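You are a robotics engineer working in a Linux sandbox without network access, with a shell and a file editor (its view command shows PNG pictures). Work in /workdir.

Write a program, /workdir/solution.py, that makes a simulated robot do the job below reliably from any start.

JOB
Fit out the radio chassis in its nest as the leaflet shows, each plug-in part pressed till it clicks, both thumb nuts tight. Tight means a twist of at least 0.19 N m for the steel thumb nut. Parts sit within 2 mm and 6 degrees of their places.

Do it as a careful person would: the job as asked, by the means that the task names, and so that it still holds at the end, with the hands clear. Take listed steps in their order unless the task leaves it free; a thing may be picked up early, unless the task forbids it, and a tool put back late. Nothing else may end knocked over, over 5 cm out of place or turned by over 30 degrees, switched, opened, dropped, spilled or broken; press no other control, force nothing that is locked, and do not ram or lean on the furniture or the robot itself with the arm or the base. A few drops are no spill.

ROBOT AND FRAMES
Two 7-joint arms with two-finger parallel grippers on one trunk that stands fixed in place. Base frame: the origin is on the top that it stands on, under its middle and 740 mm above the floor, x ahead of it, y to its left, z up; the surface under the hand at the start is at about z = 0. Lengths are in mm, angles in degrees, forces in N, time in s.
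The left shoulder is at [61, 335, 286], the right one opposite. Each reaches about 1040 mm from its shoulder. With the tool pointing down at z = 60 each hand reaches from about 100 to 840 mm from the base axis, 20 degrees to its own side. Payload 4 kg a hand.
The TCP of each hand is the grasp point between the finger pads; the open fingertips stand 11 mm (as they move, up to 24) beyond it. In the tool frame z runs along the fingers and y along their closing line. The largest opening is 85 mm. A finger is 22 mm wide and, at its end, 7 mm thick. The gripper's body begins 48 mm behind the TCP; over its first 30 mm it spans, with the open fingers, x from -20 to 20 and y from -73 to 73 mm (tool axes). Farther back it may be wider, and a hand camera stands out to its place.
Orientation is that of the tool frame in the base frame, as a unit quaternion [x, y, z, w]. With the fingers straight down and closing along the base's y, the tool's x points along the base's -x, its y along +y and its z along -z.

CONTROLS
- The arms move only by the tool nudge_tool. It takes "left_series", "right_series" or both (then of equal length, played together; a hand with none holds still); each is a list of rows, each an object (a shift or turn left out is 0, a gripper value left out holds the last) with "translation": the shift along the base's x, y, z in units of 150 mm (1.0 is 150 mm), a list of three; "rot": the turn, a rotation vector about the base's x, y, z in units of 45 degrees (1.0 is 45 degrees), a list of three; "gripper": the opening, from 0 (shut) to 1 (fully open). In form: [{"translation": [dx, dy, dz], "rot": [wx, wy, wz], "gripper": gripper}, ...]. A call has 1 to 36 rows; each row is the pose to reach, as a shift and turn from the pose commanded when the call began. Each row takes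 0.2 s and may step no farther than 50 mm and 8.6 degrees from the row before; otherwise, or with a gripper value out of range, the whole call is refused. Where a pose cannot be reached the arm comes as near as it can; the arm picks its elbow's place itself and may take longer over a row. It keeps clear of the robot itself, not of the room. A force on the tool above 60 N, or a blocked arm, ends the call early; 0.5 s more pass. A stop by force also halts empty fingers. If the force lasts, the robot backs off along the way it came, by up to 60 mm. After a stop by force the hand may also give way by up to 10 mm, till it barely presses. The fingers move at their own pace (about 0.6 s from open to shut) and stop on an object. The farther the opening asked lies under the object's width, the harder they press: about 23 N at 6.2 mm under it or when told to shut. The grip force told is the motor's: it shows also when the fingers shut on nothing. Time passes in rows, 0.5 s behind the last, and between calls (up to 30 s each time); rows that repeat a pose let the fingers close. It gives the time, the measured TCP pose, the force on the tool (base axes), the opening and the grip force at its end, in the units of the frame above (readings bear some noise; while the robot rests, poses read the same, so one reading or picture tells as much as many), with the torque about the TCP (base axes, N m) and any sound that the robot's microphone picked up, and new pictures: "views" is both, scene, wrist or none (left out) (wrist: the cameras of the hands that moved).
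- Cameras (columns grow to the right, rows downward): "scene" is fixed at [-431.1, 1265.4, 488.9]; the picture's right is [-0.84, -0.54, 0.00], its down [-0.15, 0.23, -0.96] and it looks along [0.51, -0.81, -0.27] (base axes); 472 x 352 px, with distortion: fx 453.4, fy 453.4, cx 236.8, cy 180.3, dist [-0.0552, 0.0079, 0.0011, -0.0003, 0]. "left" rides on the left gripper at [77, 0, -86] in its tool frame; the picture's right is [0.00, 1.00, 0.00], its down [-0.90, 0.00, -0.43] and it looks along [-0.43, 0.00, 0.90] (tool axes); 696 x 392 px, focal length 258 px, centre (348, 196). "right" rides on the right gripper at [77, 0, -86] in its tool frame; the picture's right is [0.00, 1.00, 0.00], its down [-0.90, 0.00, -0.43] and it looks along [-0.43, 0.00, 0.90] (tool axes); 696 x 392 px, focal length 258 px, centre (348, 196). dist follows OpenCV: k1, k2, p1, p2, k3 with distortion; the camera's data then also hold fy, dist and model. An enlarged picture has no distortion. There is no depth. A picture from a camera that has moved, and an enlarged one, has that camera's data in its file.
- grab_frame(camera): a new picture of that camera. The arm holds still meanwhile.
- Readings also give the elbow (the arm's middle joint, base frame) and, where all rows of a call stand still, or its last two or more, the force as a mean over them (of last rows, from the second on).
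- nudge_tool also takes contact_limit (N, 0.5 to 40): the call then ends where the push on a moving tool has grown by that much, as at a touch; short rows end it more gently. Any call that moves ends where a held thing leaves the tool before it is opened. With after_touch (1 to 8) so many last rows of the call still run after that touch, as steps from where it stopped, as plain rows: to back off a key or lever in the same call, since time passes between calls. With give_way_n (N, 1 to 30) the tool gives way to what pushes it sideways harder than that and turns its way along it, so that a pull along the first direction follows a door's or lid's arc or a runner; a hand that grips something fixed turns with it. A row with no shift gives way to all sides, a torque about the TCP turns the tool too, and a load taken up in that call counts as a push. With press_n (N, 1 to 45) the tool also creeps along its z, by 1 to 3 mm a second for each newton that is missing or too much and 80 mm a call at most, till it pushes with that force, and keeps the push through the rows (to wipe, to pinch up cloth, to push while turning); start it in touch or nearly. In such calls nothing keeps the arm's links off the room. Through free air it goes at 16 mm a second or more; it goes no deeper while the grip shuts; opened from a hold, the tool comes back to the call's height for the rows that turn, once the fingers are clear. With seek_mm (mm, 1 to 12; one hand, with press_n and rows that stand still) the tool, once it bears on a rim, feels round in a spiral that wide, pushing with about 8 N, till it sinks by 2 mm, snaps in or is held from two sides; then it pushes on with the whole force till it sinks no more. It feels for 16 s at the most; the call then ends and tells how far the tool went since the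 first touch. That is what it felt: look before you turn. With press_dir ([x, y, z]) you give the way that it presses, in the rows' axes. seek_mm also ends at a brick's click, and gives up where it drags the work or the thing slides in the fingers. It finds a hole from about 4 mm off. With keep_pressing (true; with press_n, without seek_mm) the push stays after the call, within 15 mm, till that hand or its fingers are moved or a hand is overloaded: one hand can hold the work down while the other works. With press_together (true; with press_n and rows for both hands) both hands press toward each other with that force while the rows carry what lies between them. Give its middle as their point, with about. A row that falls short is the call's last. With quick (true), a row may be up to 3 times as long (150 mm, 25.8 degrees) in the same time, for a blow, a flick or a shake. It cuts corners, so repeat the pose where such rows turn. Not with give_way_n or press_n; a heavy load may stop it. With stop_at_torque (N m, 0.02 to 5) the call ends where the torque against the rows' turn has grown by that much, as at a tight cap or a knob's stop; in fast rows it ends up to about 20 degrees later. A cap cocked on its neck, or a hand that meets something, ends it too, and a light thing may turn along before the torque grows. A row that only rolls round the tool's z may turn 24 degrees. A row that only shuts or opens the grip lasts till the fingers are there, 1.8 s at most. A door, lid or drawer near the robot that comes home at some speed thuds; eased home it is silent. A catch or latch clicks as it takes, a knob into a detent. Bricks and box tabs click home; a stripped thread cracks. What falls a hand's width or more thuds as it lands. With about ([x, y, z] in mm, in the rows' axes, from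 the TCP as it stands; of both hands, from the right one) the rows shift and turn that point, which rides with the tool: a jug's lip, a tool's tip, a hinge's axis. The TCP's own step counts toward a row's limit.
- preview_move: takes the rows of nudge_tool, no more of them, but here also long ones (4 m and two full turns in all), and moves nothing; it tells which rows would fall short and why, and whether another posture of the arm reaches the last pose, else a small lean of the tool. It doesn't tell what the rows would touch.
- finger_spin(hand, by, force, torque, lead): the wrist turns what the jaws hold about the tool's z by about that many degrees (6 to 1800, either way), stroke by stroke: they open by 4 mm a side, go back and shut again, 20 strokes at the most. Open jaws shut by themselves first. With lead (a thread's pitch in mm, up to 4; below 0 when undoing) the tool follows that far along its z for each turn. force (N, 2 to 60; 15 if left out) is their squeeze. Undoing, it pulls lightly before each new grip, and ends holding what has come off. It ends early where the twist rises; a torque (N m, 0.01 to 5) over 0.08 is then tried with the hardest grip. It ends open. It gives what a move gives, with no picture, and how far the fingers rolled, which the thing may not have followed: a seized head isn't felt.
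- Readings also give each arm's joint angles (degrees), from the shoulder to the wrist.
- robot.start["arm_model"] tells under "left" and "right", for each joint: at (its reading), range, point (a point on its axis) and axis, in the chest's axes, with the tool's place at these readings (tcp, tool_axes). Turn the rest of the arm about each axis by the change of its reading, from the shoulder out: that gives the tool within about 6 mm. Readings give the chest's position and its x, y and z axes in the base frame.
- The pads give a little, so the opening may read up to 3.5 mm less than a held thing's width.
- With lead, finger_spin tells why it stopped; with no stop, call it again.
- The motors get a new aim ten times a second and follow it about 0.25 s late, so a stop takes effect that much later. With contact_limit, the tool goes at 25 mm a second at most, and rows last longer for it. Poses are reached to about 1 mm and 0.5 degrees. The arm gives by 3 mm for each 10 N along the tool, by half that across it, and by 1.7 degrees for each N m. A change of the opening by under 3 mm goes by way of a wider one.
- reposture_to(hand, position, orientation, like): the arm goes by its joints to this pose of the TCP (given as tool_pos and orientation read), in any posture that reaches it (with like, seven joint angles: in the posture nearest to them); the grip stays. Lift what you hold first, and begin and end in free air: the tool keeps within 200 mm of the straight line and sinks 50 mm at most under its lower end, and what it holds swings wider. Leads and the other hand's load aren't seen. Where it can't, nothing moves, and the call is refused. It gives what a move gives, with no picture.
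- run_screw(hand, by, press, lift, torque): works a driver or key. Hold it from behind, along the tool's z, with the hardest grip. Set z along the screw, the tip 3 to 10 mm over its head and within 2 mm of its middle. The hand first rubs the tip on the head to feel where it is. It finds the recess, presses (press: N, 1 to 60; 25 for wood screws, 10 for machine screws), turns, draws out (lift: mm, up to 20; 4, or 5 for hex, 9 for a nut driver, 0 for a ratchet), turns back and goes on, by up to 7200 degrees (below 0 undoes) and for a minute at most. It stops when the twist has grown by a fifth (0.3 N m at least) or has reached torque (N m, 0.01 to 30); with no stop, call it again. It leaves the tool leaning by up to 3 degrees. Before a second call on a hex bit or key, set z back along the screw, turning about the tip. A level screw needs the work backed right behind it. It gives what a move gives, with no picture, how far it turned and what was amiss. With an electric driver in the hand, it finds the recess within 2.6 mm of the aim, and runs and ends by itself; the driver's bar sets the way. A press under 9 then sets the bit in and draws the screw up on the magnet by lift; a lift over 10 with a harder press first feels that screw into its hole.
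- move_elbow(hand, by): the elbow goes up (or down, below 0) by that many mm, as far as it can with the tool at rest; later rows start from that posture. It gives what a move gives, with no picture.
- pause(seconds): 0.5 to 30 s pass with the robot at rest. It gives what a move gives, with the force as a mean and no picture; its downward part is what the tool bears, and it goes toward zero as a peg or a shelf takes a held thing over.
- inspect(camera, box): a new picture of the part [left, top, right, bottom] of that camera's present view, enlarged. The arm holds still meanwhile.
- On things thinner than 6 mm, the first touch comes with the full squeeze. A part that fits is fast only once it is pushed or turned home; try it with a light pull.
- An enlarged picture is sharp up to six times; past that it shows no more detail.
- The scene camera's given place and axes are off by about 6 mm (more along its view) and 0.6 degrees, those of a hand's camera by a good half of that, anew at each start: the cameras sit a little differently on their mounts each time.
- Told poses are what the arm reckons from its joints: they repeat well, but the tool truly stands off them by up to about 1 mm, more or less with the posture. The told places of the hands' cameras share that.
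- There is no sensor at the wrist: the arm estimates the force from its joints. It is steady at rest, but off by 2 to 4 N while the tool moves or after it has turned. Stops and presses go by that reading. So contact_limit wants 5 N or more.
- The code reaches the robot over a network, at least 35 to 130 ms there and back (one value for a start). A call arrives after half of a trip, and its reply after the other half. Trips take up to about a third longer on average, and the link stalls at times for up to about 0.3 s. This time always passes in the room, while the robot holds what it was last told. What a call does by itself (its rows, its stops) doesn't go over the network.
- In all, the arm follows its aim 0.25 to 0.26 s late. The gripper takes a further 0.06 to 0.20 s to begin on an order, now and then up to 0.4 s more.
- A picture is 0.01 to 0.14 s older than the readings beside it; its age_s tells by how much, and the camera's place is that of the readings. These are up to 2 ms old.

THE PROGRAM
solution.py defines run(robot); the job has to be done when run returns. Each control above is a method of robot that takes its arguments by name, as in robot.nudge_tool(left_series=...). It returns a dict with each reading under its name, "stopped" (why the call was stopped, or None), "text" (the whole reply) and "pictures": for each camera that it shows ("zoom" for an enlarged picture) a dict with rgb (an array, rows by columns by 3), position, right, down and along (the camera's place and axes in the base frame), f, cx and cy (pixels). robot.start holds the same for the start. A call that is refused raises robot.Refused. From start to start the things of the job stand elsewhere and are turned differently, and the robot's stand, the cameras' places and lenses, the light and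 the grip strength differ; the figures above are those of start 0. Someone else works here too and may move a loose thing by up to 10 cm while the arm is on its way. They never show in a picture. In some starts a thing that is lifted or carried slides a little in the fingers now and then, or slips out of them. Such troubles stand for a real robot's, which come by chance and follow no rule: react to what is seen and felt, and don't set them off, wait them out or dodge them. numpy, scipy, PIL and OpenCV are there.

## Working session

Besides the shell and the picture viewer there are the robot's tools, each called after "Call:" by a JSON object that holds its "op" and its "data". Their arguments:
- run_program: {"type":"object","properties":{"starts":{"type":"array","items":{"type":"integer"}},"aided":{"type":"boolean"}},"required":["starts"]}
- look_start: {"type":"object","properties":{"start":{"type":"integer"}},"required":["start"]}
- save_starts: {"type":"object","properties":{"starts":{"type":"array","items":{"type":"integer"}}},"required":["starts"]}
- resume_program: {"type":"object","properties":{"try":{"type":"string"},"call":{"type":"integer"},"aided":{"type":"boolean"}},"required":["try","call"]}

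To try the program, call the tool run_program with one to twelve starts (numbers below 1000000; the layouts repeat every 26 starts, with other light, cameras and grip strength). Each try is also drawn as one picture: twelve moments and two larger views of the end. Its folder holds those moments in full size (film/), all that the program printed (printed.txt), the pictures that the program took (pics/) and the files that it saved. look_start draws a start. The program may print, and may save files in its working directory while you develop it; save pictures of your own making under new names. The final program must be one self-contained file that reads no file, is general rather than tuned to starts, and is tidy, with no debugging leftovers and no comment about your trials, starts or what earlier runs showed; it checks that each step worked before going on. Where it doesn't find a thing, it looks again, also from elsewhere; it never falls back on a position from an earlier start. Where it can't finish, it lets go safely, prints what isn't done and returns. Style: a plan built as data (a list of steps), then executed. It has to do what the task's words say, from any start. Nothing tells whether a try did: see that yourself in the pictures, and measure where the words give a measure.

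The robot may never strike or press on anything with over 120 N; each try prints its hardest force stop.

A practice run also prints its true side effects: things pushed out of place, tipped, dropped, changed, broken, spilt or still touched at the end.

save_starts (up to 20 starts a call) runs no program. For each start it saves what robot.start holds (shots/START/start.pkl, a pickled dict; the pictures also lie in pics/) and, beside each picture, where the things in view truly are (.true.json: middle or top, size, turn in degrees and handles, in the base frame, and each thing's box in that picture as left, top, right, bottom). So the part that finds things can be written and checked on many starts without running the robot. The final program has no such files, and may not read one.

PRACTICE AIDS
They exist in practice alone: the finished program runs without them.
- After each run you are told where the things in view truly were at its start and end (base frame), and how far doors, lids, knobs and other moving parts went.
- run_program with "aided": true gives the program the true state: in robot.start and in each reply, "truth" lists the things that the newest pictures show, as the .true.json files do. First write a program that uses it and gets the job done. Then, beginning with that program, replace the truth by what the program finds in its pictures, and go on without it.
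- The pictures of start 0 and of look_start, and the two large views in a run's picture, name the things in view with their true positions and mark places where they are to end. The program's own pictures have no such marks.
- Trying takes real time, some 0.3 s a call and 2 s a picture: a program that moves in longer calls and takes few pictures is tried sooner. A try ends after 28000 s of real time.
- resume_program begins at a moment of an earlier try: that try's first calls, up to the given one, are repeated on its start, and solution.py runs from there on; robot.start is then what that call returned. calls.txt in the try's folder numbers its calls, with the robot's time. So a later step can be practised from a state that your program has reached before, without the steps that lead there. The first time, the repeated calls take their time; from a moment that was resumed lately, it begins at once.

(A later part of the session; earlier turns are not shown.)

```bash
cd /workdir && cat src/b_shape.py src/c_fit.py src/d_parts.py
```

```text
# ---------------------------------------------------------------- shapes and their fit to pictures

class Shape:
    """A rigid thing as points on its edges, and boxes that hide what lies behind them.

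    Each point has a tangent, the normals of the two faces that meet there, a sign (1: the first
    face is the lighter in red, -1: the darker, 0: either) and a flag for smooth sides, which show
    only as an outline.
    """

    def __init__(self, step):
        self.step = step
        self.rows = np.zeros((0, 14))
        self.boxes = np.zeros((0, 2, 3))

    def line(self, a, b, face, other, sign=0, smooth=False):
        a, b = np.asarray(a, float), np.asarray(b, float)
        count = max(1, round(np.linalg.norm(b - a) / self.step))
        points = a + np.outer((np.arange(count) + 0.5) / count, b - a)
        rest = np.tile(np.r_[unit(b - a), face, other, sign, smooth], (count, 1))
        self.rows = np.vstack([self.rows, np.hstack([points, rest])])
        return self

    def rect(self, x, y, length, width, z, sign=0, face=Z, outward=1):
        for out, half, along, reach in ((X, length / 2, Y, width / 2), (Y, width / 2, X, length / 2)):
            for side in (1, -1):
                middle = np.array([x, y, z]) + side * half * out
                self.line(middle - reach * along, middle + reach * along, face, outward * side * out, sign)
        return self

    def circle(self, x, y, diameter, z, sign=0, face=Z, outward=1):
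        count = max(12, round(np.pi * diameter / self.step))
        for angle in np.arange(count) * 2 * np.pi / count:
            out = np.array([np.cos(angle), np.sin(angle), 0])
            point, along = np.array([x, y, z]) + out * diameter / 2, np.cross(Z, out) * 0.01
            self.line(point - along, point + along, face, outward * out, sign)
        return self

    def block(self, x, y, length, width, low, high):
        box = [[x - length / 2, y - width / 2, low], [x + length / 2, y + width / 2, high]]
        self.boxes = np.concatenate([self.boxes, [box]])
        return self

    def box(self, x, y, length, width, low, high):
        self.rect(x, y, length, width, high).rect(x, y, length, width, low, face=-Z)
        for i, j in itertools.product((1, -1), repeat=2):
            px, py = x + i * length / 2, y + j * width / 2
            self.line((px, py, low), (px, py, high), i * X, j * Y)
        return self.block(x, y, length, width, low, high)

    def cylinder(self, x, y, diameter, low, high, top=True):
        self.circle(x, y, diameter, low, face=-Z)
        if top:
            self.circle(x, y, diameter, high)
        for angle in np.arange(36) * 10.0:
            px, py, _ = apply(at(x, y, 0, angle), X * diameter / 2)
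            self.line((px, py, low), (px, py, high), at(yaw=angle - 5)[:3, 0], at(yaw=angle + 5)[:3, 0], smooth=True)
        self.block(x, y, 0.7 * diameter, 0.7 * diameter, low, high)
        return self.block(x, y, 0.92 * diameter, 0.38 * diameter, low, high).block(x, y, 0.38 * diameter, 0.92 * diameter, low, high)

    def bore(self, diameter, z, face):
        return self.circle(0, 0, diameter, z, face=face, outward=-1)

    def above(self, z):
        """The part of this shape over a level."""
        part = copy.copy(self)
        part.rows = self.rows[self.rows[:, 2] > z]
        return part

    def seen_from(self, eye):
        """The rows that show from a point given in the shape's own frame."""
        sight = eye - self.rows[:, :3]
        facing = np.stack([(sight * self.rows[:, k:k + 3]).sum(1) > 0 for k in (6, 9)])
        shown = np.where(self.rows[:, 13] > 0, facing[0] != facing[1], facing.any(0))
        rows, sight = self.rows[shown], sight[shown]
        if not len(self.boxes):
            return rows
        inner = self.boxes + [[0.15], [-0.15]]
        cuts = (inner[None] - rows[:, None, None, :3]) / (sight + 1e-9)[:, None, None]
        enter, leave = cuts.min(2).max(2), cuts.max(2).min(2)
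        return rows[~((leave > np.maximum(enter, 0)) & (enter < 1)).any(1)]


def tint_of(rgb):
    """A colour as red against green, blue against green and brightness, all in logarithms."""
    logs = np.log(rgb + 8.0)
    return np.stack([logs[..., 0] - logs[..., 1], logs[..., 2] - logs[..., 1], logs.mean(-1)], -1)


def is_bare(tints):
    return (np.hypot(1.5 * tints[..., 0], tints[..., 1]) < 0.085) & (tints[..., 2] > -0.8) & (tints[..., 2] < 0.5)


class View:
    """A picture with its camera; `hidden` marks the pixels that are of no use."""

    def __init__(self, picture, mount=None):
        self.rgb = np.asarray(picture["rgb"], np.float32)
        if picture.get("dist") is not None:
            lens = [[picture["f"], 0, picture["cx"] - 0.5], [0, picture["fy"], picture["cy"] - 0.5], [0, 0, 1]]
            self.rgb = cv2.undistort(self.rgb, np.array(lens), np.array(picture["dist"], float))
        self.told = np.eye(4)
        self.told[:3] = np.array([picture[k] for k in ("right", "down", "along", "position")]).T
        self.told[:3, :3] = Rotation.from_matrix(self.told[:3, :3]).as_matrix()
        self.pose = self.told if mount is None else self.told @ mount
        self.f = picture["f"]
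        self.middle = np.array([picture["cx"], picture["cy"]]) - 0.5
        self.hidden = np.zeros(self.rgb.shape[:2], np.uint8)
        self.soft = cv2.GaussianBlur(self.rgb, (0, 0), 0.8)
        self.fields = {}
        self.tints = self.bare = None

    def compare(self, bench):
        """Sets each pixel's tint against the bench's, and marks those that show bare bench."""
        self.tints = tint_of(self.soft) - np.float32(bench)
        alike = is_bare(self.tints) & (self.hidden == 0)
        if alike.mean() > 0.1:
            self.tints -= np.median(self.tints[alike][::7], 0)
        self.bare = is_bare(self.tints)
        return self

    def silhouette(self):
        """This view with bare bench light and all else dark."""
        plain = copy.copy(self)
        plain.soft = cv2.GaussianBlur(np.repeat(self.bare[..., None] * np.float32(100), 3, 2), (0, 0), 1.0)
        return plain

    def pixels(self):
        return np.stack(np.indices(self.hidden.shape)[::-1], -1)

    def read(self, layer, pixels):
        """The values of a layer of the picture at some pixels."""
        return layer[np.rint(pixels[..., 1]).astype(int).clip(0, len(layer) - 1),
                     np.rint(pixels[..., 0]).astype(int).clip(0, layer.shape[1] - 1)]

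    @property
    def eye(self):
        return self.pose[:3, 3]

    def project(self, points, camera=None):
        local = apply(inverse(self.pose if camera is None else camera), points)
        return self.middle + self.f * local[..., :2] / np.maximum(local[..., 2:], 1.0)

    def on_plane(self, pixels, z):
        """Where the rays of some pixels meet the level z."""
        flat = (np.asarray(pixels, float) - self.middle) / self.f
        rays = np.concatenate([flat, np.ones(flat.shape[:-1] + (1,))], -1) @ self.pose[:3, :3].T
        return self.eye + rays * (z - self.eye[2]) / np.minimum(rays[..., 2:], -1e-3)

    def scale(self, point):
        """Pixels per mm at a point."""
        return self.f / max(20.0, (point - self.eye) @ self.pose[:3, 2])

    def shows(self, pixels, margin=0):
        inside = ((pixels >= margin) & (pixels < np.array(self.hidden.shape[::-1]) - margin)).all(-1)
        return inside & (self.read(self.hidden, pixels) == 0)

    def cover(self, points, margin, layer=None):
        """A layer in which the outline of some points is filled, with a margin (mm) round it."""
        layer = np.zeros_like(self.hidden) if layer is None else layer
        depths = (points - self.eye) @ self.pose[:3, 2]
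        ahead, behind = depths > 10, depths <= 10
        shares = (depths[ahead, None] - 10) / (depths[ahead, None] - depths[behind])
        cuts = points[ahead, None] + shares[..., None] * (points[behind] - points[ahead, None])
        if ahead.any():
            hull = cv2.convexHull(np.rint(self.project(np.vstack([points[ahead], *cuts]))).astype(np.int32))
            cv2.fillConvexPoly(layer, hull, 1)
            cv2.polylines(layer, [hull], True, 1, 1 + min(80, int(2 * margin * self.f / depths[ahead].max())))
        return layer

    def hide(self, points, margin=2.0):
        self.cover(points, margin, self.hidden)

    def colours(self, pixels):
        pixels = np.asarray(pixels, np.float32)
        flat = pixels.reshape(len(pixels), -1, 2)
        return cv2.remap(self.soft, flat, None, cv2.INTER_LINEAR,
                         borderMode=cv2.BORDER_REPLICATE).reshape(pixels.shape[:-1] + (3,))

    def outline(self, shape, pose):
        """The rows of a shape that face the camera, their pixels and their outward normals there."""
        rows = shape.seen_from(apply(inverse(pose), self.eye))
        pixels = self.project(apply(pose, rows[:, :3]))
        along = self.project(apply(pose, rows[:, :3] + 0.1 * rows[:, 3:6])) - pixels
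        out = self.project(apply(pose, rows[:, :3] + 0.1 * rows[:, 9:12])) - pixels
        normals = along[:, ::-1] * [1, -1] / (np.linalg.norm(along, axis=1, keepdims=True) + 1e-9)
        return rows, pixels, normals * np.where((normals * out).sum(1) < 0, -1, 1)[:, None]

    def match(self, shape, pose, reach):
        """For a shape's edge points: the best step in colour within reach (mm) across each."""
        rows, pixels, normals = self.outline(shape, pose)
        keep = self.shows(pixels, 3)
        rows, pixels, normals = rows[keep], pixels[keep], normals[keep]
        if not len(rows):
            return np.zeros((0, 3)), normals, np.zeros(0), np.zeros(0)
        spread = max(1.2, reach * self.scale(apply(pose, rows[:, :3].mean(0))) / 2)
        offsets = np.arange(-int(2 * spread) - 3, int(2 * spread) + 4)
        across = pixels[:, None] + offsets[None, :, None] * normals[:, None]
        aside = normals[:, None, ::-1] * [1.5, -1.5]
        profile = (self.colours(across) + self.colours(across + aside) + self.colours(across - aside)) / 3
        steps = profile[:, :-2] - profile[:, 2:]
        sign = rows[:, 12:13]
        strength = np.where(sign == 0, np.linalg.norm(steps @ CONTRAST, axis=2), np.maximum(0, sign * steps[..., 0]))
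        before, here, after = strength[:, :-2], strength[:, 1:-1], strength[:, 2:]
        peaks = np.where((here >= before) & (here > after) & (here > 4.0), here, 0)
        best = (np.sqrt(peaks) * np.exp(-0.5 * (offsets[2:-2] / spread) ** 2)).argmax(1)
        pick = np.arange(len(rows)), best
        fine = 0.5 * (before[pick] - after[pick]) / np.minimum(before[pick] - 2 * here[pick] + after[pick], -1e-6)
        found = (pixels * normals).sum(1) + offsets[2:-2][best] + fine.clip(-1, 1)
        return rows[:, :3], normals, found, np.minimum(1.0, peaks[pick] / 12.0)


CONTRAST = np.array([[0.33, 0.34, 0.33], [0.9, -0.9, 0.0], [0.45, 0.45, -0.9]]).T


def fit(views, shape, place, slack, reaches):
    """Fits numbers x, each within about its slack of 0, so that place(x, view) puts the shape on its edges.

    Gives x and the share of the shape's visible edge points that then lie on an edge.
    """
    slack = np.asarray(slack, float)
    x = np.zeros(len(slack))
    for reach in reaches:
        poses = [place(x * slack, view) for view in views]
        matches = [view.match(shape, pose, reach) for view, pose in zip(views, poses)]
        spreads = [max(0.5, reach * view.scale(pose[:3, 3]) / 4) for view, pose in zip(views, poses)]
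        weight = np.concatenate([match[3] for match in matches])

        def misses(guess):
            return np.concatenate([
                ((view.project(apply(place(guess * slack, view), points)) * normals).sum(1) - found) / spread
                for view, (points, normals, found, _), spread in zip(views, matches, spreads)])

        miss = misses(x)
        slopes = np.stack([(misses(x + 1e-3 * step) - miss) / 1e-3 for step in np.eye(len(x))], 1)
        start = x
        for _ in range(5):
            now = miss + slopes @ (x - start)
            trust = 0.2 * weight / (1 + now ** 2)
            x = x - np.linalg.solve(slopes.T @ (slopes * trust[:, None]) + np.eye(len(x)), slopes.T @ (trust * now) + x)
    return x * slack, (weight / (1 + (misses(x) / 2) ** 4)).sum() / max(20, len(weight))


def refine(views, shape, pose, slack, reaches):
    """The pose of a shape near a guess; slack holds three shifts and three turns in its own axes."""
    x, quality = fit(views, shape, lambda x, _: pose @ pose_of(x[:3], x[3:]), slack, reaches)
    return pose @ pose_of(x[:3], x[3:]), quality


def edge_field(view, shrink):
    """How clearly an edge runs through each pixel of a shrunken view, for eight directions."""
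    if shrink not in view.fields:
        small = cv2.resize(view.soft, None, fx=1 / shrink, fy=1 / shrink, interpolation=cv2.INTER_AREA) @ np.float32(CONTRAST)
        across, down = (cv2.Sobel(small, cv2.CV_32F, k, 1 - k) / 4 for k in (1, 0))
        slopes = np.stack([np.linalg.norm(across * np.cos(a) + down * np.sin(a), axis=2) for a in np.arange(8) * np.pi / 8])
        clear = np.clip((slopes - np.roll(slopes, 4, axis=0) * 1.5 - 2) / 16, 0, 1).astype(np.float32)
        view.fields[shrink] = np.stack([cv2.GaussianBlur(layer, (0, 0), 0.7) for layer in clear])
    return view.fields[shrink]


def search(view, shape, guesses, radius, step):
    """Slides each guess over a level grid; gives (score, pose) for its best place, the best first."""
    line = np.arange(-round(radius / step), round(radius / step) + 1) * step
    shifts = np.array([(x, y, 0) for x in line for y in line], float)
    shrink = max(1, round(0.7 * step * view.scale(guesses[0][:3, 3])))
    edges = edge_field(view, shrink)
    results = []
    for pose in guesses:
        rows, _, normals = view.outline(shape, pose)
        thin = max(1, len(rows) // 120)
        rows, normals = rows[::thin], normals[::thin]
        pixels = view.project(apply(pose, rows[:, :3]) + shifts[:, None])
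        direction = np.rint(np.arctan2(normals[:, 1], normals[:, 0]) * 8 / np.pi).astype(int) % 8
        u, v = (((pixels[..., k] + 0.5) / shrink).astype(int).clip(0, edges.shape[2 - k] - 1) for k in (0, 1))
        scores = np.where(view.shows(pixels), edges[direction, v, u], 0.15).mean(1)
        results.append((scores.max(), shifted(pose, shifts[scores.argmax()])))
    return sorted(results, key=lambda result: -result[0])


# ---------------------------------------------------------------- the things of the job and the plan

@dataclass(eq=False)
class Kind:
    """A kind of thing, in its own frame: the origin under its middle, x along it, z up."""
    name: str
    size: tuple                 # length, width, height
    tint: tuple                 # the colour of its top against the bench's, see tint_of
    tips: float = 10.0          # the height of the fingertips that hold it
    rim: float = 7.0            # the height up to which the fingers must leave it free when it is fitted
    symmetry: int = 180         # a turn that leaves it the same; 30 stands for a round thing
    shape: Shape = None
    fallen_shape: Shape = None  # where more of it shows when it is not upright
    blocks: tuple = None        # the room that it takes, as (x, y, length, width, low, high); the last is held
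    marks: tuple = ()           # blocks in which its surface is not plain; they tell its top from its foot
    ups: tuple = (Z, Y, X, -Z)  # the directions in it that may point up when it rests

    def __post_init__(self):
        length, width, height = self.size
        self.round = self.symmetry == 30
        self.shape = self.shape or Shape(0.7).box(0, 0, length, width, 0, height)
        self.blocks = self.blocks or ((0, 0, length, width, 0, height),)
        ring = [at(yaw=yaw)[:2, 0] for yaw in range(0, 360, 15)] if self.round else corners((-1, -1), (1, 1))
        self.hull = np.array([(x + i * length / 2, y + j * width / 2, z)
                              for x, y, length, width, *levels in self.blocks for i, j in ring for z in levels])

    def outer(self, margin=0.0):
        """The corners of the box round it."""
        length, width, height = self.size
        return corners((-length / 2 - margin, -width / 2 - margin, 0), (length / 2 + margin, width / 2 + margin, height))

    def middle(self, pose):
        return apply(pose, self.size[2] / 2 * Z)

    def shape_at(self, pose):
        return self.shape if is_upright(pose) else self.fallen_shape or self.shape

    def up_at(self, pose):
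        return max(self.ups, key=lambda up: up @ pose[2, :3])

    def resting(self, up):
        """Its pose on the bench with that direction up and its middle over the origin."""
        axis = X if abs(up[2]) == 1 else unit(np.cross(up, Z))
        turned = pose_of(turn=np.degrees(np.arccos(up[2])) * axis)
        return shifted(turned, -np.r_[self.middle(turned)[:2], (self.hull @ up).min()])

    def period(self, up):
        """The least turn about the vertical that leaves its outline the same, with that direction up."""
        return self.symmetry if abs(up[2]) == 1 else 180 if len(self.blocks) == 1 else 360


@dataclass(eq=False)
class Thing:
    kind: Kind
    pose: np.ndarray
    certainty: float = 1.0
    fitted: bool = False


@dataclass(eq=False)
class Step:
    title: str
    action: str                 # lay, plug or screw
    kind: Kind
    place: tuple                # where its origin belongs, in the chassis's frame


BOARD_LEVEL, SOCKET_LEVEL, BRIDGE_LEVEL, NUT_LEVEL, STUD_TOP, STUD_X = 20.0, 21.6, 52.6, 57.6, 68.0, 72.0
RED_PIN = np.array([-77.0, 60.0, 24.0])

BLADES = ((4.6, 0, 5.4, 6, 1, 7.2), (-4.6, 0, 5.4, 6, 1, 7.2))
BROWN = Kind("brown power connector", (34, 14, 24), (0.27, -0.22, -0.95), marks=((0, 0, 31, 11, 23, 25),))
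GREY = Kind("grey speaker connector", (28, 14, 24), (-0.05, 0.15, -0.52), marks=((0, 0, 25, 11, 23, 25),))
YELLOW = Kind("yellow phone connector", (22, 14, 24), (0.13, -1.02, -0.42), marks=((0, 0, 19, 11, 23, 25),))
TUNER = Kind("silver tuner", (42, 13, 30), (-0.09, 0.19, 0.10), tips=16, marks=((0, 0, 28, 14, 18.8, 23),))
WIRELESS = Kind("blue wireless module", (28, 13, 30), (-0.41, 0.72, -0.42), tips=16, marks=((0, 0, 22.5, 14, 17.2, 24.3),))
CAN = Kind("gold shield can", (26, 22, 16), (0.14, -0.53, -0.28), tips=8, rim=5,
           marks=tuple((x, y, 2.4, 2.4, 15, 17) for x in (-8, 0, 8) for y in (-6, 0, 6)))
SINK = Kind("black heat sink", (40, 20, 26), (-0.07, 0.19, -1.4), tips=12, marks=((0, 0, 36, 21, 9, 27),))
RELAY = Kind("orange relay", (15, 15, 22), (0.49, -0.45, -0.30), symmetry=90, ups=(Z, Y, -Z),
             marks=((0, 0, 12, 16, 12, 19), (0, 0, 16, 12, 12, 19)))
GREEN_FUSE = Kind("green blade fuse", (19, 5, 19), (-0.72, -0.27, -0.48), marks=BLADES)
RED_FUSE = Kind("red blade fuse", (19, 5, 19), (0.85, 0.05, -0.55), marks=BLADES)
SPACER = Kind("white spacer", (14, 14, 31), (-0.07, 0.14, 0.29), tips=21, symmetry=30, ups=(Z, Y),
              shape=Shape(0.6).cylinder(0, 0, 14, 0, 31).bore(6.6, 0, -Z).bore(6.6, 31, Z))
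NUT = Kind("steel thumb nut", (25, 25, 17), (-0.07, 0.18, 0.09), tips=8.7, symmetry=30,
           shape=Shape(0.6).circle(0, 0, 23.4, 17).circle(0, 0, 6.5, 17, 1, outward=-1),
           fallen_shape=Shape(0.6).cylinder(0, 0, 13, 0, 7.5, top=False).cylinder(0, 0, 24.6, 7.5, 16.3, top=False)
           .circle(0, 0, 23.4, 17).bore(6.5, 0, -Z).bore(6.5, 17, Z),
           blocks=((0, 0, 12.4, 12.4, 0, 7.5), (0, 0, 24.6, 24.6, 7.5, 17)), ups=(Z, unit((0, 7, 6.5)), Y, -Z))

SOCKETS = [(BROWN, -46, 50), (GREY, 2, 50), (YELLOW, 46, 50), (TUNER, -34, 0), (WIRELESS, 37, 0), (CAN, -14, -47),
           (SINK, -56, -47), (RELAY, 16, -47), (RELAY, 40, -47), (GREEN_FUSE, 67, -30), (RED_FUSE, 67, -56)]


def bridge_shape():
    shape = Shape(1.5).rect(0, 0, 166, 18, 5).rect(0, 0, 98.6, 10.9, 16)
    shape.step = 0.5
    for x in (STUD_X, -STUD_X):
        shape.circle(x, 0, 7.5, 5, 1, outward=-1)
    return shape.block(0, 0, 99, 11, 5, 16).block(0, 0, 166, 18, 0, 5)


def board_shape():
    shape = Shape(2.0).rect(0, 0, 166, 136, 1.2, -1).circle(*RED_PIN[:2], 10, 1.6, 1)
    shape.circle(STUD_X, 0, 6.8, 1.6).circle(-STUD_X, 0, 6.8, 1.6).rect(5, 0, 18.4, 11.8, 23.65, 1)
    for kind, x, y in SOCKETS:
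        socket = x, y, kind.size[0] + 5.8, kind.size[1] + 5.8
        shape.rect(*socket, 1.6 + kind.rim, 1).block(*socket, 1.6, 1.6 + kind.rim)
    return shape.block(5, 0, 17, 17, 2, 23)


CHASSIS_WALLS = [wall for s in (1, -1) for wall in ((0, 74 * s, 178, 2, 10, 24.9), (88 * s, 0, 2, 150, 10, 24.9))]
CLAMPS = [(96.65 * i, 59 * j, 13.7, 21.6, 10, 18.7) for i in (1, -1) for j in (1, -1)]
STUDS = [(STUD_X * s, 0, 6, 6, 14, STUD_TOP) for s in (1, -1)]


def chassis_shape():
    shape = Shape(2.5).rect(0, 0, 178, 150, 25).rect(0, 0, 173.7, 145.8, 25, 1, outward=-1)
    shape.rect(0, 0, 172.6, 144.1, 14, 1).rect(0, 0, 209.6, 181.8, 10.9, 1)
    shape.step = 1.0
    for wall, clamp in zip(CHASSIS_WALLS, CLAMPS):
        shape.block(*wall).block(*clamp).rect(*clamp[:4], clamp[5])
        shape.circle(*np.sign(clamp[:2]) * [77, 60], 10, 20)
    for i in (1, -1):
        shape.circle(0, 45 * i, 10, 20).circle(STUD_X * i, 0, 4, STUD_TOP)
    return shape.circle(0, 0, 10, 20)


BRIDGE = Kind("hold-down bridge", (166, 18, 16), (-0.08, 0.18, 0.36), tips=7, rim=5, shape=bridge_shape(),
              blocks=((0, 0, 166, 18, 0, 5), (0, 0, 100, 12, 5, 16)), ups=(Z,))
BOARD = Kind("green main board", (166, 136, 24), (-0.43, -0.2, -0.73), tips=9.6, rim=3, symmetry=360,
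             shape=board_shape(), blocks=((0, 0, 166, 136, 0, 2), (5, 0, 18, 20, 2, 23.6)), ups=(Z,))
CHASSIS = Kind("chassis", (210, 182, 25), (-0.08, 0.18, 0.2), shape=chassis_shape(),
               blocks=((0, 0, 210, 182, 0, 11), *CHASSIS_WALLS, *CLAMPS, *STUDS), ups=(Z,))

PLAN = [
    Step("board onto the studs, red ring over the red pin", "lay", BOARD, (0, 0, BOARD_LEVEL)),
    *[Step(f"{kind.name} into its socket", "plug", kind, (x, y, SOCKET_LEVEL)) for kind, x, y in SOCKETS],
    Step("first spacer onto its stud", "lay", SPACER, (-STUD_X, 0, SOCKET_LEVEL)),
    Step("second spacer onto its stud", "lay", SPACER, (STUD_X, 0, SOCKET_LEVEL)),
    Step("bridge onto the spacers", "lay", BRIDGE, (0, 0, BRIDGE_LEVEL)),
    Step("first thumb nut tight", "screw", NUT, (-STUD_X, 0, NUT_LEVEL)),
    Step("second thumb nut tight", "screw", NUT, (STUD_X, 0, NUT_LEVEL)),
]
PARTS = [step.kind for step in PLAN]
```

```bash
cd /workdir && cat src/e_body.py; tail -40 runs/030_start181/log.txt | head -12 | cut -c1-220; sed -n 234,256p runs/030_start159/log.txt | cut -c1-240
```

```text
# ---------------------------------------------------------------- the robot's body and the room

SHOULDER = {"left": np.array([60.0, 330.0, 285.0]), "right": np.array([60.0, -330.0, 285.0])}
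JOINT_SIGN = {"left": np.array([-1, 1, 1, 1, 1, 1, 1]), "right": np.array([1, 1, -1, 1, -1, 1, -1])}
JOINT_LOW, JOINT_HIGH = np.array([[-170, -122, -170, 10, -170, -114, -168], [170, 122, 170, 143, 170, 114, 168]])
UPPER_ARM, FOREARM, HAND = 420.8, 314.3, 309.5
CAMERA = pose_of((77, 0, -86.1), (0, -25.5, 0)) @ at(yaw=90)
FOCAL_LENGTH, PICTURE = 257.7, np.array([696, 392])


def fingertip(opening):
    """How far the fingertips stand beyond the TCP."""
    return np.sqrt(57.0 ** 2 - (opening / 2 - 6) ** 2) - 33.0


def upright_tool(side, x, y, z, roll=0.0):
    """The tool straight down at a point; without roll, its camera is on the side away from the shoulder."""
    return at(x, y, z, np.degrees(np.arctan2(y - SHOULDER[side][1], x - SHOULDER[side][0])) + 180 + roll) @ DOWN


def joints_for(side, pose, swivel=0.0):
    """The joint angles for a tool pose, with the elbow swung that far from its highest place; or None."""
    reach = pose[:3, 3] - HAND * pose[:3, 2] - SHOULDER[side]
    span = np.linalg.norm(reach)
    if not UPPER_ARM - FOREARM < span < UPPER_ARM + FOREARM:
        return None
    along = reach / span
    out = pose_of(turn=-swivel * along)[:3, :3] @ unit(Z - along * along[2])
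    cosine = (UPPER_ARM ** 2 + span ** 2 - FOREARM ** 2) / (2 * span * UPPER_ARM)
    upper, hinge = cosine * along + np.sqrt(1 - cosine ** 2) * out, np.cross(out, along)
    frame = np.stack([np.cross(hinge, upper), hinge, upper], 1)
    bend = np.degrees(np.arccos(np.clip(upper @ (reach - UPPER_ARM * upper) / FOREARM, -1, 1)))
    wrist = (frame @ pose_of(turn=bend * Y)[:3, :3]).T @ pose[:3, :3] * [-1, -1, 1]
    joints = wrap(np.r_[swing_angles(frame, 2), bend, swing_angles(wrist, 0)]) * JOINT_SIGN[side]
    return joints if (joints >= JOINT_LOW).all() and (joints <= JOINT_HIGH).all() else None


def swing_angles(turn, small):
    """A rotation as turns about z, y and z, of which the one with that index is within a right angle."""
    angles = np.degrees([np.arctan2(turn[1, 2], turn[0, 2]), np.arccos(np.clip(turn[2, 2], -1, 1)),
                         np.arctan2(turn[2, 1], -turn[2, 0])])
    return angles if abs(angles[small]) <= 90 else angles * [1, -1, 1] + [180, 0, 180]


def links(side, joints):
    """The elbows, wrists and tool poses for some rows of joint angles."""
    angles = np.atleast_2d(joints) * JOINT_SIGN[side] + [0, 0, 0, 0, 0, 0, 180]
    upper = Rotation.from_euler("ZYZ", angles[:, :3], degrees=True)
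    fore = upper * Rotation.from_euler("YZ", angles[:, 3:5], degrees=True)
    tool = np.tile(np.eye(4), (len(angles), 1, 1))
    tool[:, :3, :3] = (fore * Rotation.from_euler("YZ", angles[:, 5:], degrees=True)).as_matrix()
    elbow = SHOULDER[side] + upper.apply(UPPER_ARM * Z)
    wrist = elbow + fore.apply(FOREARM * Z)
    tool[:, :3, 3] = wrist + HAND * tool[:, :3, 2]
    return elbow, wrist, tool


def hand_balls(opening):
    """The gripper and its camera as balls (x, y, z, radius) in the tool frame."""
    tip, half = fingertip(opening), opening / 2
    balls = [(0, 0, -95, 50), (0, 0, -135, 48), (0, 0, -190, 45), (0, 0, -250, 45), (79, 0, -105, 21)]
    for s in (1, -1):
        balls += [(54, 25 * s, -158, 27), (0, 18 * s, -68, 22), (0, s * (half / 2 + 36), tip - 88, 20)]
        balls += [(x, s * (half + 3.5), tip - up, 3.5) for x in (-7.5, 0, 7.5) for up in (3.5, 12, 21)]
        balls += [(x, s * (half + out), tip - up, r) for x in (-6, 6) for out, up, r in ((5, 30, 6), (9, 41, 8), (22, 52, 10))]
    return np.array(balls, float)


ARM_BALLS = 8


def body_balls(side, joints, hand):
    """A whole arm as balls in the base frame, for each row of joint angles; the hand's come last."""
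    elbow, wrist, tool = links(side, joints)
    chain = [(SHOULDER[side] + share * (elbow - SHOULDER[side]), 52) for share in (0.35, 0.55, 0.75)] + [(elbow, 68)]
    chain += [(elbow + share * (wrist - elbow), 50) for share in (0.25, 0.5, 0.75, 1.0)]
    centres = np.concatenate([np.stack([centre for centre, _ in chain], 1),
                              hand[:, :3] @ tool[:, :3, :3].transpose(0, 2, 1) + tool[:, None, :3, 3]], 1)
    radii = np.r_[[radius for _, radius in chain], hand[:, 3]]
    return np.concatenate([centres, np.broadcast_to(radii[:, None], centres.shape[:2] + (1,))], 2)


@dataclass(eq=False)
class Solid:
    """A box, grown all round by a radius, that the arms keep a margin away from."""
    pose: np.ndarray
    half: tuple
    radius: float = 0.0
    margin: float = 0.0

    def points(self):
        box = corners(-np.array(self.half), self.half)
        return apply(self.pose, (box[:, None] + self.radius * DIRECTIONS).reshape(-1, 3))


DIRECTIONS = np.array([unit(d) for d in itertools.product((-1, 0, 1), repeat=3) if any(d)])


def block_solid(pose, x, y, length, width, low, high, margin=0.0):
    return Solid(pose @ at(x, y, (low + high) / 2), (length / 2, width / 2, (high - low) / 2), margin=margin)


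def ball_solids(balls, margin=0.0):
    return [Solid(at(*ball[:3]), (0, 0, 0), ball[3], margin) for ball in balls]


class Space:
    """Tells how far points are from some solids."""

    def __init__(self, solids):
        frames = inverse(np.array([solid.pose for solid in solids]))
        self.axes, self.origins = frames[:, :3, :3].reshape(-1, 3).T, frames[:, :3, 3].ravel()
        self.halves = np.ravel([solid.half for solid in solids])
        self.radii = np.array([solid.radius + solid.margin for solid in solids])

    def distance(self, points):
        beyond = np.abs(points @ self.axes + self.origins) - self.halves
        x, y, z = beyond[..., 0::3], beyond[..., 1::3], beyond[..., 2::3]
        outside = np.sqrt(np.maximum(x, 0) ** 2 + np.maximum(y, 0) ** 2 + np.maximum(z, 0) ** 2)
        return (outside + np.minimum(np.maximum(np.maximum(x, y), z), 0) - self.radii).min(-1)

    def clearance(self, balls):
        return self.distance(balls[..., :3]) - balls[..., 3]

    def in_sight(self, eye, points):
        """Whether the lines from the eye to some points are free."""
        return self.distance(eye + np.linspace(0.05, 0.95, 13)[:, None, None] * (points - eye)).min(0) > 0


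BENCH_SIZE = np.array([800.0, 1200.0])
LEAFLET_SHEET = np.array([(-210, -97, 1), (210, -97, 1), (210, 38, 265), (-210, 38, 265)], float)

# The arms' bases, and between them a foot with a bracket and a mast that bears a head.
TRUNK = [solid for x, y, _ in SHOULDER.values()
         for solid in (Solid(at(x, y, 85), (0, 0, 85), 46, 16), Solid(at(x, y, 255), (0, 0, 30), 56, 16))]
TRUNK += [Solid(at(0, 0, 0), (0, 0, 36), 50, 7), Solid(at(-5, 0, 97), (75, 28, 10), 0, 7), Solid(at(-78, 0, 102), (14, 14, 0), 20, 6),
          Solid(pose_of((-85, 0, 415), (0, -15, 0)), (0, 0, 323), 16, 14), Solid(at(-140, 0, 815), (45, 55, 75), 8, 20)]


class Room:
    """What is known of the bench and of all that stands on it."""

    def __init__(self, bench, leaflet):
        self.bench, self.leaflet = bench, leaflet
        self.things = []

    def uprights(self):
        """The robot's trunk and the leaflet's stand."""
        sheet = self.leaflet @ pose_of((0, -29.5, 133), (-27.1, 0, 0))
        return TRUNK + [Solid(sheet @ at(0, 25, 0), (210, 25, 149), margin=10),
                        block_solid(self.leaflet, 0, 50, 420, 100, 0, 190, 10)]

    def solids(self, without=None):
        """All that an arm may hit, apart from the other arm; walls run behind the bench and at its right end."""
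        depth, width = BENCH_SIZE
        around = [block_solid(self.bench, 0, 0, 4000, 4000, -100, 0),
                  block_solid(self.bench, depth / 2 + 500, 0, 1000, 4000, 0, 2000, 20),
                  block_solid(self.bench, 0, -width / 2 - 500, 4000, 1000, 0, 2000, 20)]
        return around + self.uprights() + [block_solid(thing.pose, *block) for thing in self.things
                                           if thing is not without for block in thing.kind.blocks]
[617 #273] plug (0, 0) 9 0.2 [0.42 0.08] ['snap']
[619 #274]       r nudge [ 0.  0. -1.] g=26 lim=None -> [145.6, 16.3, 57.1] w 26.0 F [1.1, -0.1, 1.0] 
[620 #275]       r nudge [ 0.   0.  72.9] g=-1 lim=None -> [145.8, 16.6, 129.6] w 26.0 F [1.3, -0.1, -0.2] 
[620 #276] seated black heat sink -0.28910691609564054 0.7781675326338318 ['snap']
[620 #276]    kept 046_seated
[620 #276] STEP orange relay into its socket left pitch 0 0 cost 3 final True [341.31   6.75   0.  ] [0. 0. 1.]
[626 #277]       l repos [ 49  30   0 106   0  43  57] -> [341.0, 7.0, 109.0] w 18.9 F [0.7, 1.7, -0.9] [ 49  31   0 106   0  43  57] 
[627 #278]       l nudge [0 0 0] g=27 lim=None -> [340.9, 6.7, 108.8] w 26.7 F [1.2, 2.2, -0.8] 
[627 #279] Traceback (most recent call last):
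  File "solution.py", line 2083, in run
    try: MAIN(Proxy(robot))
         ~~~~^^^^^^^^^^^^^^
[375 #183] STEP gold shield can into its socket right pitch 0 0 cost 4 final True [372.98  90.53   0.  ] [0. 0. 1.]
[383 #184]       r repos [ 53  40   0  86   0  53 -21] -> [373.4, 90.4, 106.9] w 18.8 F [-3.5, -0.2, -1.3] [ 52  41  -1  86   1  53 -22] 
[384 #185]       r nudge [0 0 0] g=34 lim=None -> [373.4, 90.4, 106.9] w 34.0 F [-3.8, -0.5, -0.8] 
[384 #186] hover gold shield can 0.7827663928959582 0.9012345679012346 [-1.04  0.05  0.  ] 0.10574065785400359
[384 #186]    kept 036_hover
[386 #187]       r nudge [ -0.99   0.08 -52.97] g=-1 lim=None -> [372.1, 90.3, 53.5] w 34.0 F [-0.6, 2.5, -1.4] 
[389 #188]       r nudge [  0.   0. -22.] g=-1 lim=7 -> [372.6, 91.2, 31.8] w 34.0 F [-1.2, -0.8, 1.1] 
[390 #189]       r nudge [0 0 0] g=0 lim=None -> [372.6, 91.2, 31.7] w 22.0 F [-1.9, -0.8, 1.9] 
[392 #190]       r nudge [ 0.  0. 95.] g=-1 lim=None -> [372.6, 90.8, 127.5] w 22.0 F [-2.7, -1.5, 0.5] 
[395 #191]       r repos [73 33  0 96  0 50 16] -> [196.2, 124.3, 127.2] w 0.0 F [-1.4, -2.2, -0.4] [72 34 -2 96  1 50 15] stopped (right hand): the held thing left the tool; the commanded pose is now the measured one stopped (right hand): 
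[396 #192] TROUBLE the gold shield can slipped out of the fingers
[398 #194]       l nudge [0. 0. 3.] g=-1 lim=None -> [59.2, 810.2, 402.6] w 20.0 F [0.3, 0.2, -0.1] 
[400 #196]       r nudge [ 0.   -0.    8.02] g=-1 lim=None -> [196.5, 124.6, 135.0] w 0.0 F [-2.3, -2.0, -1.4] 
[403 #197]       r repos [80 26  0 66  0 88  0] -> [147.2, 162.4, 340.5] w 0.0 F [-0.4, -1.6, 0.8] [79 26 -2 66  1 87  0] 
[404 #200] identify [163.49 -68.7   10.  ] []
[404 #200]    kept 037_blob
[404 #201] identify [ 65.47 -60.22  10.  ] []
[404 #201]    kept 038_blob
[404 #201] scan ['gold shi']
[410 #202]       r repos [ 60  26   0  66   0  88 -80] -> [310.9, 104.0, 340.1] w 0.0 F [-3.0, -2.6, 1.1] [ 60  26   0  66   0  88 -80] 
[411 #205] identify [242.91 330.92  10.  ] [('hold-dow', (0.13)), ('white sp', (0.02))]
[411 #205]    kept 039_blob
[411 #206] identify [ 240.36 -304.98   10.  ] [('white sp', (0.03))]
```

View /workdir/runs/030_start159/film.png

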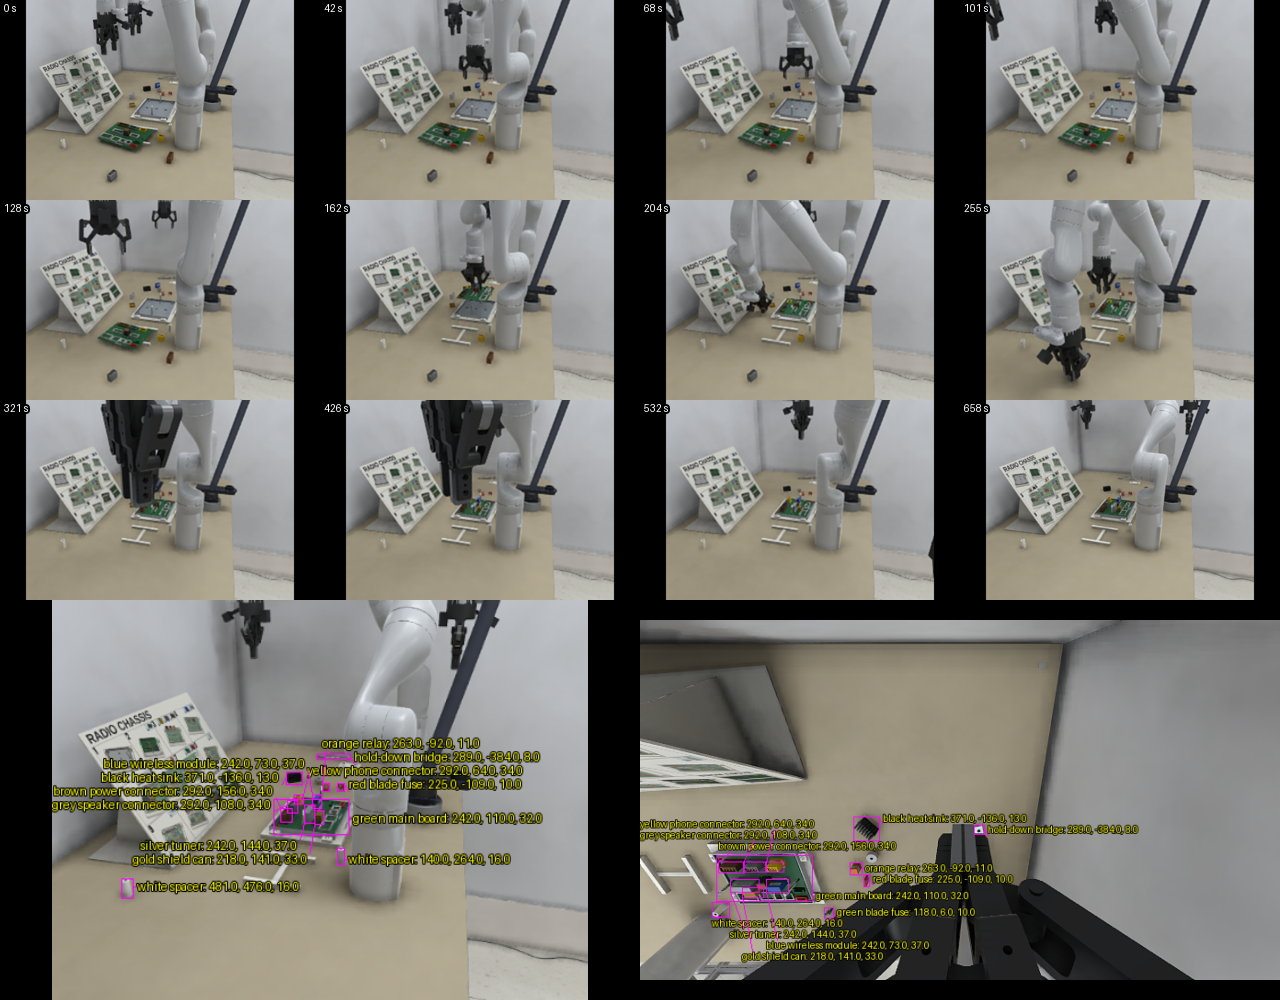

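```bash
cd /workdir && for f in runs/0*/log.txt; do grep -H -B1 "slipped" $f | grep -v "^--" | cut -c1-150; done | tail -40; echo; ls -d runs/0{2,3}* | wc -l; echo; grep -H "TROUBLE\|travel trouble\|REFUSED" runs/030*/log.txt | cut -c1-200; grep -H "hardest" runs/030*/printed.txt | cut -c1-200
```

```text
runs/025_start105/log.txt-[357 #205]       r repos [66 44  0 73  0 63 23] -> [454.5, -135.5, 131.4] w 0.0 F [2.8, 0.7, -1.1] [ 44  31  25 103 -16  50 
runs/025_start105/log.txt:[358 #206] travel trouble 50 the silver tuner slipped out of the fingers
runs/025_start105/log.txt:[358 #206] TROUBLE the silver tuner slipped out of the fingers
runs/025_start105/log.txt-[793 #471]       r repos [68 49  0 64  0 67 21] -> [381.4, 94.5, 133.1] w 0.0 F [-5.1, 3.6, 2.0] [52 40 -1 83  0 58 15] stop
runs/025_start105/log.txt:[794 #472] travel trouble 50 the steel thumb nut slipped out of the fingers
runs/025_start105/log.txt:[794 #472] TROUBLE the steel thumb nut slipped out of the fingers
runs/025_start105/log.txt-[848 #501]       r nudge [ 0.   -0.   95.01] g=-1 lim=None -> [408.7, -112.1, 129.1] w 0.0 F [-1.5, -0.4, -1.5] stopped in r
runs/025_start105/log.txt:[849 #502] TROUBLE the steel thumb nut slipped out of the fingers
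runs/025_start105/log.txt-[1636 #905]       r nudge [ 0.    0.   95.01] g=-1 lim=None -> [157.3, 171.0, 128.9] w 0.0 F [1.7, -0.3, -1.0] 
runs/025_start105/log.txt:[1636 #905] TROUBLE the steel thumb nut slipped out of the fingers
runs/025_start120/log.txt-[690 #346]       r repos [ 21  11   0 134   0  34 -66] -> [543.0, -266.4, 144.1] w 0.0 F [0.8, -1.1, -0.8] [  7  33  -1  92 
runs/025_start120/log.txt:[691 #347] travel trouble 50 the orange relay slipped out of the fingers
runs/025_start120/log.txt:[691 #347] TROUBLE the orange relay slipped out of the fingers
runs/025_start120/log.txt-[768 #394]       r nudge [ 0.    0.   95.01] g=-1 lim=None -> [537.0, -313.5, 129.6] w 0.0 F [-0.3, -1.5, -2.1] stopped in r
runs/025_start120/log.txt:[769 #395] TROUBLE the green blade fuse slipped out of the fingers
runs/028_start135/log.txt-[876 #398]       l repos [ 47  11   0 133   8  43  37] -> [302.0, 219.0, 140.9] w 0.0 F [-0.2, -2.1, 0.5] [ 32  13   1 129  
runs/028_start135/log.txt:[877 #399] TROUBLE the white spacer slipped out of the fingers
runs/028_start142/log.txt-[810 #373]       r repos [ 67  19   0 122   8  54  18] -> [59.7, 108.3, 296.7] w 0.0 F [3.8, 1.4, -3.0] [92 21 -2 83  6 79 6
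runs/028_start142/log.txt:[811 #374] TROUBLE the white spacer slipped out of the fingers
runs/030_start159/log.txt-[395 #191]       r repos [73 33  0 96  0 50 16] -> [196.2, 124.3, 127.2] w 0.0 F [-1.4, -2.2, -0.4] [72 34 -2 96  1 50 15] s
runs/030_start159/log.txt:[396 #192] TROUBLE the gold shield can slipped out of the fingers
runs/030_start176/log.txt-[818 #427]       r nudge [ 0.  0. 95.] g=-1 lim=None -> [383.5, -4.2, 127.5] w 0.0 F [1.7, -0.5, -1.9] stopped in row 5 (rig
runs/030_start176/log.txt:[819 #428] TROUBLE the steel thumb nut slipped out of the fingers
runs/030_start177/log.txt-[775 #362]       r repos [74 33  0 94  0 53 16] -> [191.7, 132.4, 140.4] w 0.0 F [2.0, 1.8, 0.2] [73 33 -2 94  1 53 15] stop
runs/030_start177/log.txt:[776 #363] TROUBLE the white spacer slipped out of the fingers

57

runs/030_start159/log.txt:[396 #192] TROUBLE the gold shield can slipped out of the fingers
runs/030_start161/log.txt:[196 #93] TROUBLE the brown power connector was not between the fingers
runs/030_start165/log.txt:[183 #74] TROUBLE the green main board was not between the fingers
runs/030_start166/log.txt:[140 #62] TROUBLE the chassis is nowhere to be seen
runs/030_start166/log.txt:[423 #194] TROUBLE the brown power connector was not between the fingers
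runs/030_start166/log.txt:[732 #332]    REFUSED reposture_to [-8.843718377190433, -321.95087091781426, 721.5657703400199] [-121.66549093865235, -51.2396020202916, -17.555843097086516, 73.4987657475703
runs/030_start166/log.txt:[732 #332] travel trouble 50 the robot refused a move: it found no way there; nothing moved
runs/030_start166/log.txt:[750 #335]    REFUSED reposture_to [330.21681388534023, 30.121894859451274, 122.1384566949928] [64.18458439345079, 56.338007504373735, -0.0, 64.02430903998385, 16.36117292503
runs/030_start166/log.txt:[750 #335] travel trouble 100 the robot refused a move: it found no way there; nothing moved
runs/030_start168/log.txt:[546 #257]    REFUSED reposture_to [-65.4491466854714, -404.8384759104179, 108.21945193204174] [96.44233054324889, 68.83739524448964, -21.14269804363107, 26.877871105446275, 
runs/030_start168/log.txt:[546 #257] travel trouble 50 the robot refused a move: it found no way there; nothing moved
runs/030_start170/log.txt:[290 #120]    REFUSED reposture_to [-109.76289026506188, 454.0698949613011, 1129.8313595283273] [19.230137230143995, -53.72769823531104, 10.32668711781027, 57.658947758045784
runs/030_start170/log.txt:[290 #120] travel trouble 50 the robot refused a move: it found no way there; nothing moved
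runs/030_start170/log.txt:[297 #121]    REFUSED reposture_to [-185.2761579544388, 498.6547260270867, 984.0425110706802] [16.007879881998363, -63.10414037513734, 39.7102190460515, 54.038701065993, -60.
runs/030_start170/log.txt:[297 #121] travel trouble 100 the robot refused a move: it found no way there; nothing moved
runs/030_start170/log.txt:[297 #121]    REFUSED reposture_to [-270.6744888251529, 619.4167965037698, 1049.5171099988877] [18.576204293338186, -51.730600555069294, 52.03196913451902, 18.580000000000002
runs/030_start170/log.txt:[297 #121] travel trouble 200 the robot refused a move: it found no way there; nothing moved
runs/030_start170/log.txt:[297 #121] TROUBLE the robot refused a move: it found no way there; nothing moved
runs/030_start176/log.txt:[115 #46]    REFUSED reposture_to [364.65634586495247, -198.42772128586114, 339.8911155364804] [59.999999999999986, 46.367912377902826, 0.0, 29.98851166363133, 0.0, 103.64357
runs/030_start176/log.txt:[115 #46] travel trouble 50 the robot refused a move: it found no way there; nothing moved
runs/030_start176/log.txt:[121 #47]    REFUSED reposture_to [364.65634586495247, -198.42772128586114, 339.8911155364804] [59.999999999999986, 46.367912377902826, 0.0, 29.98851166363133, 0.0, 103.64357
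runs/030_start176/log.txt:[121 #47] travel trouble 100 the robot refused a move: it found no way there; nothing moved
runs/030_start176/log.txt:[126 #49]    REFUSED reposture_to [364.65634586495247, -198.42772128586114, 339.8911155364804] [59.999999999999986, 46.367912377902826, 0.0, 29.98851166363133, 0.0, 103.64357
runs/030_start176/log.txt:[126 #49] travel trouble 200 the robot refused a move: it found no way there; nothing moved
runs/030_start176/log.txt:[347 #175]    REFUSED reposture_to [436.8834034546321, -251.17165849385367, 115.2036844337243] [57.026390257833526, 64.80333546187109, 0.0, 32.4436539626177, 0.0, 82.75301057
runs/030_start176/log.txt:[347 #175] travel trouble 50 the robot refused a move: it found no way there; nothing moved
runs/030_start176/log.txt:[350 #176]    REFUSED reposture_to [436.8834034546321, -251.17165849385367, 115.2036844337243] [57.026390257833526, 64.80333546187109, 0.0, 32.4436539626177, 0.0, 82.75301057
runs/030_start176/log.txt:[350 #176] travel trouble 100 the robot refused a move: it found no way there; nothing moved
runs/030_start176/log.txt:[357 #178]    REFUSED reposture_to [436.8834034546321, -251.17165849385367, 115.2036844337243] [57.026390257833526, 64.80333546187109, 0.0, 32.4436539626177, 0.0, 82.75301057
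runs/030_start176/log.txt:[357 #178] travel trouble 200 the robot refused a move: it found no way there; nothing moved
runs/030_start176/log.txt:[357 #178] TROUBLE the robot refused a move: it found no way there; nothing moved
runs/030_start176/log.txt:[412 #208] TROUBLE the gold shield can was not between the fingers
runs/030_start176/log.txt:[819 #428] TROUBLE the steel thumb nut slipped out of the fingers
runs/030_start176/log.txt:[1111 #493]    REFUSED reposture_to [430.4469636154279, 179.36185858799848, 109.22631932509415] [-10.495713706420105, 37.573227285641906, 0.0, 119.9466852618238, -60.74887260
runs/030_start176/log.txt:[1111 #493] travel trouble 50 the robot refused a move: it found no way there; nothing moved
runs/030_start177/log.txt:[776 #363] TROUBLE the white spacer slipped out of the fingers
```

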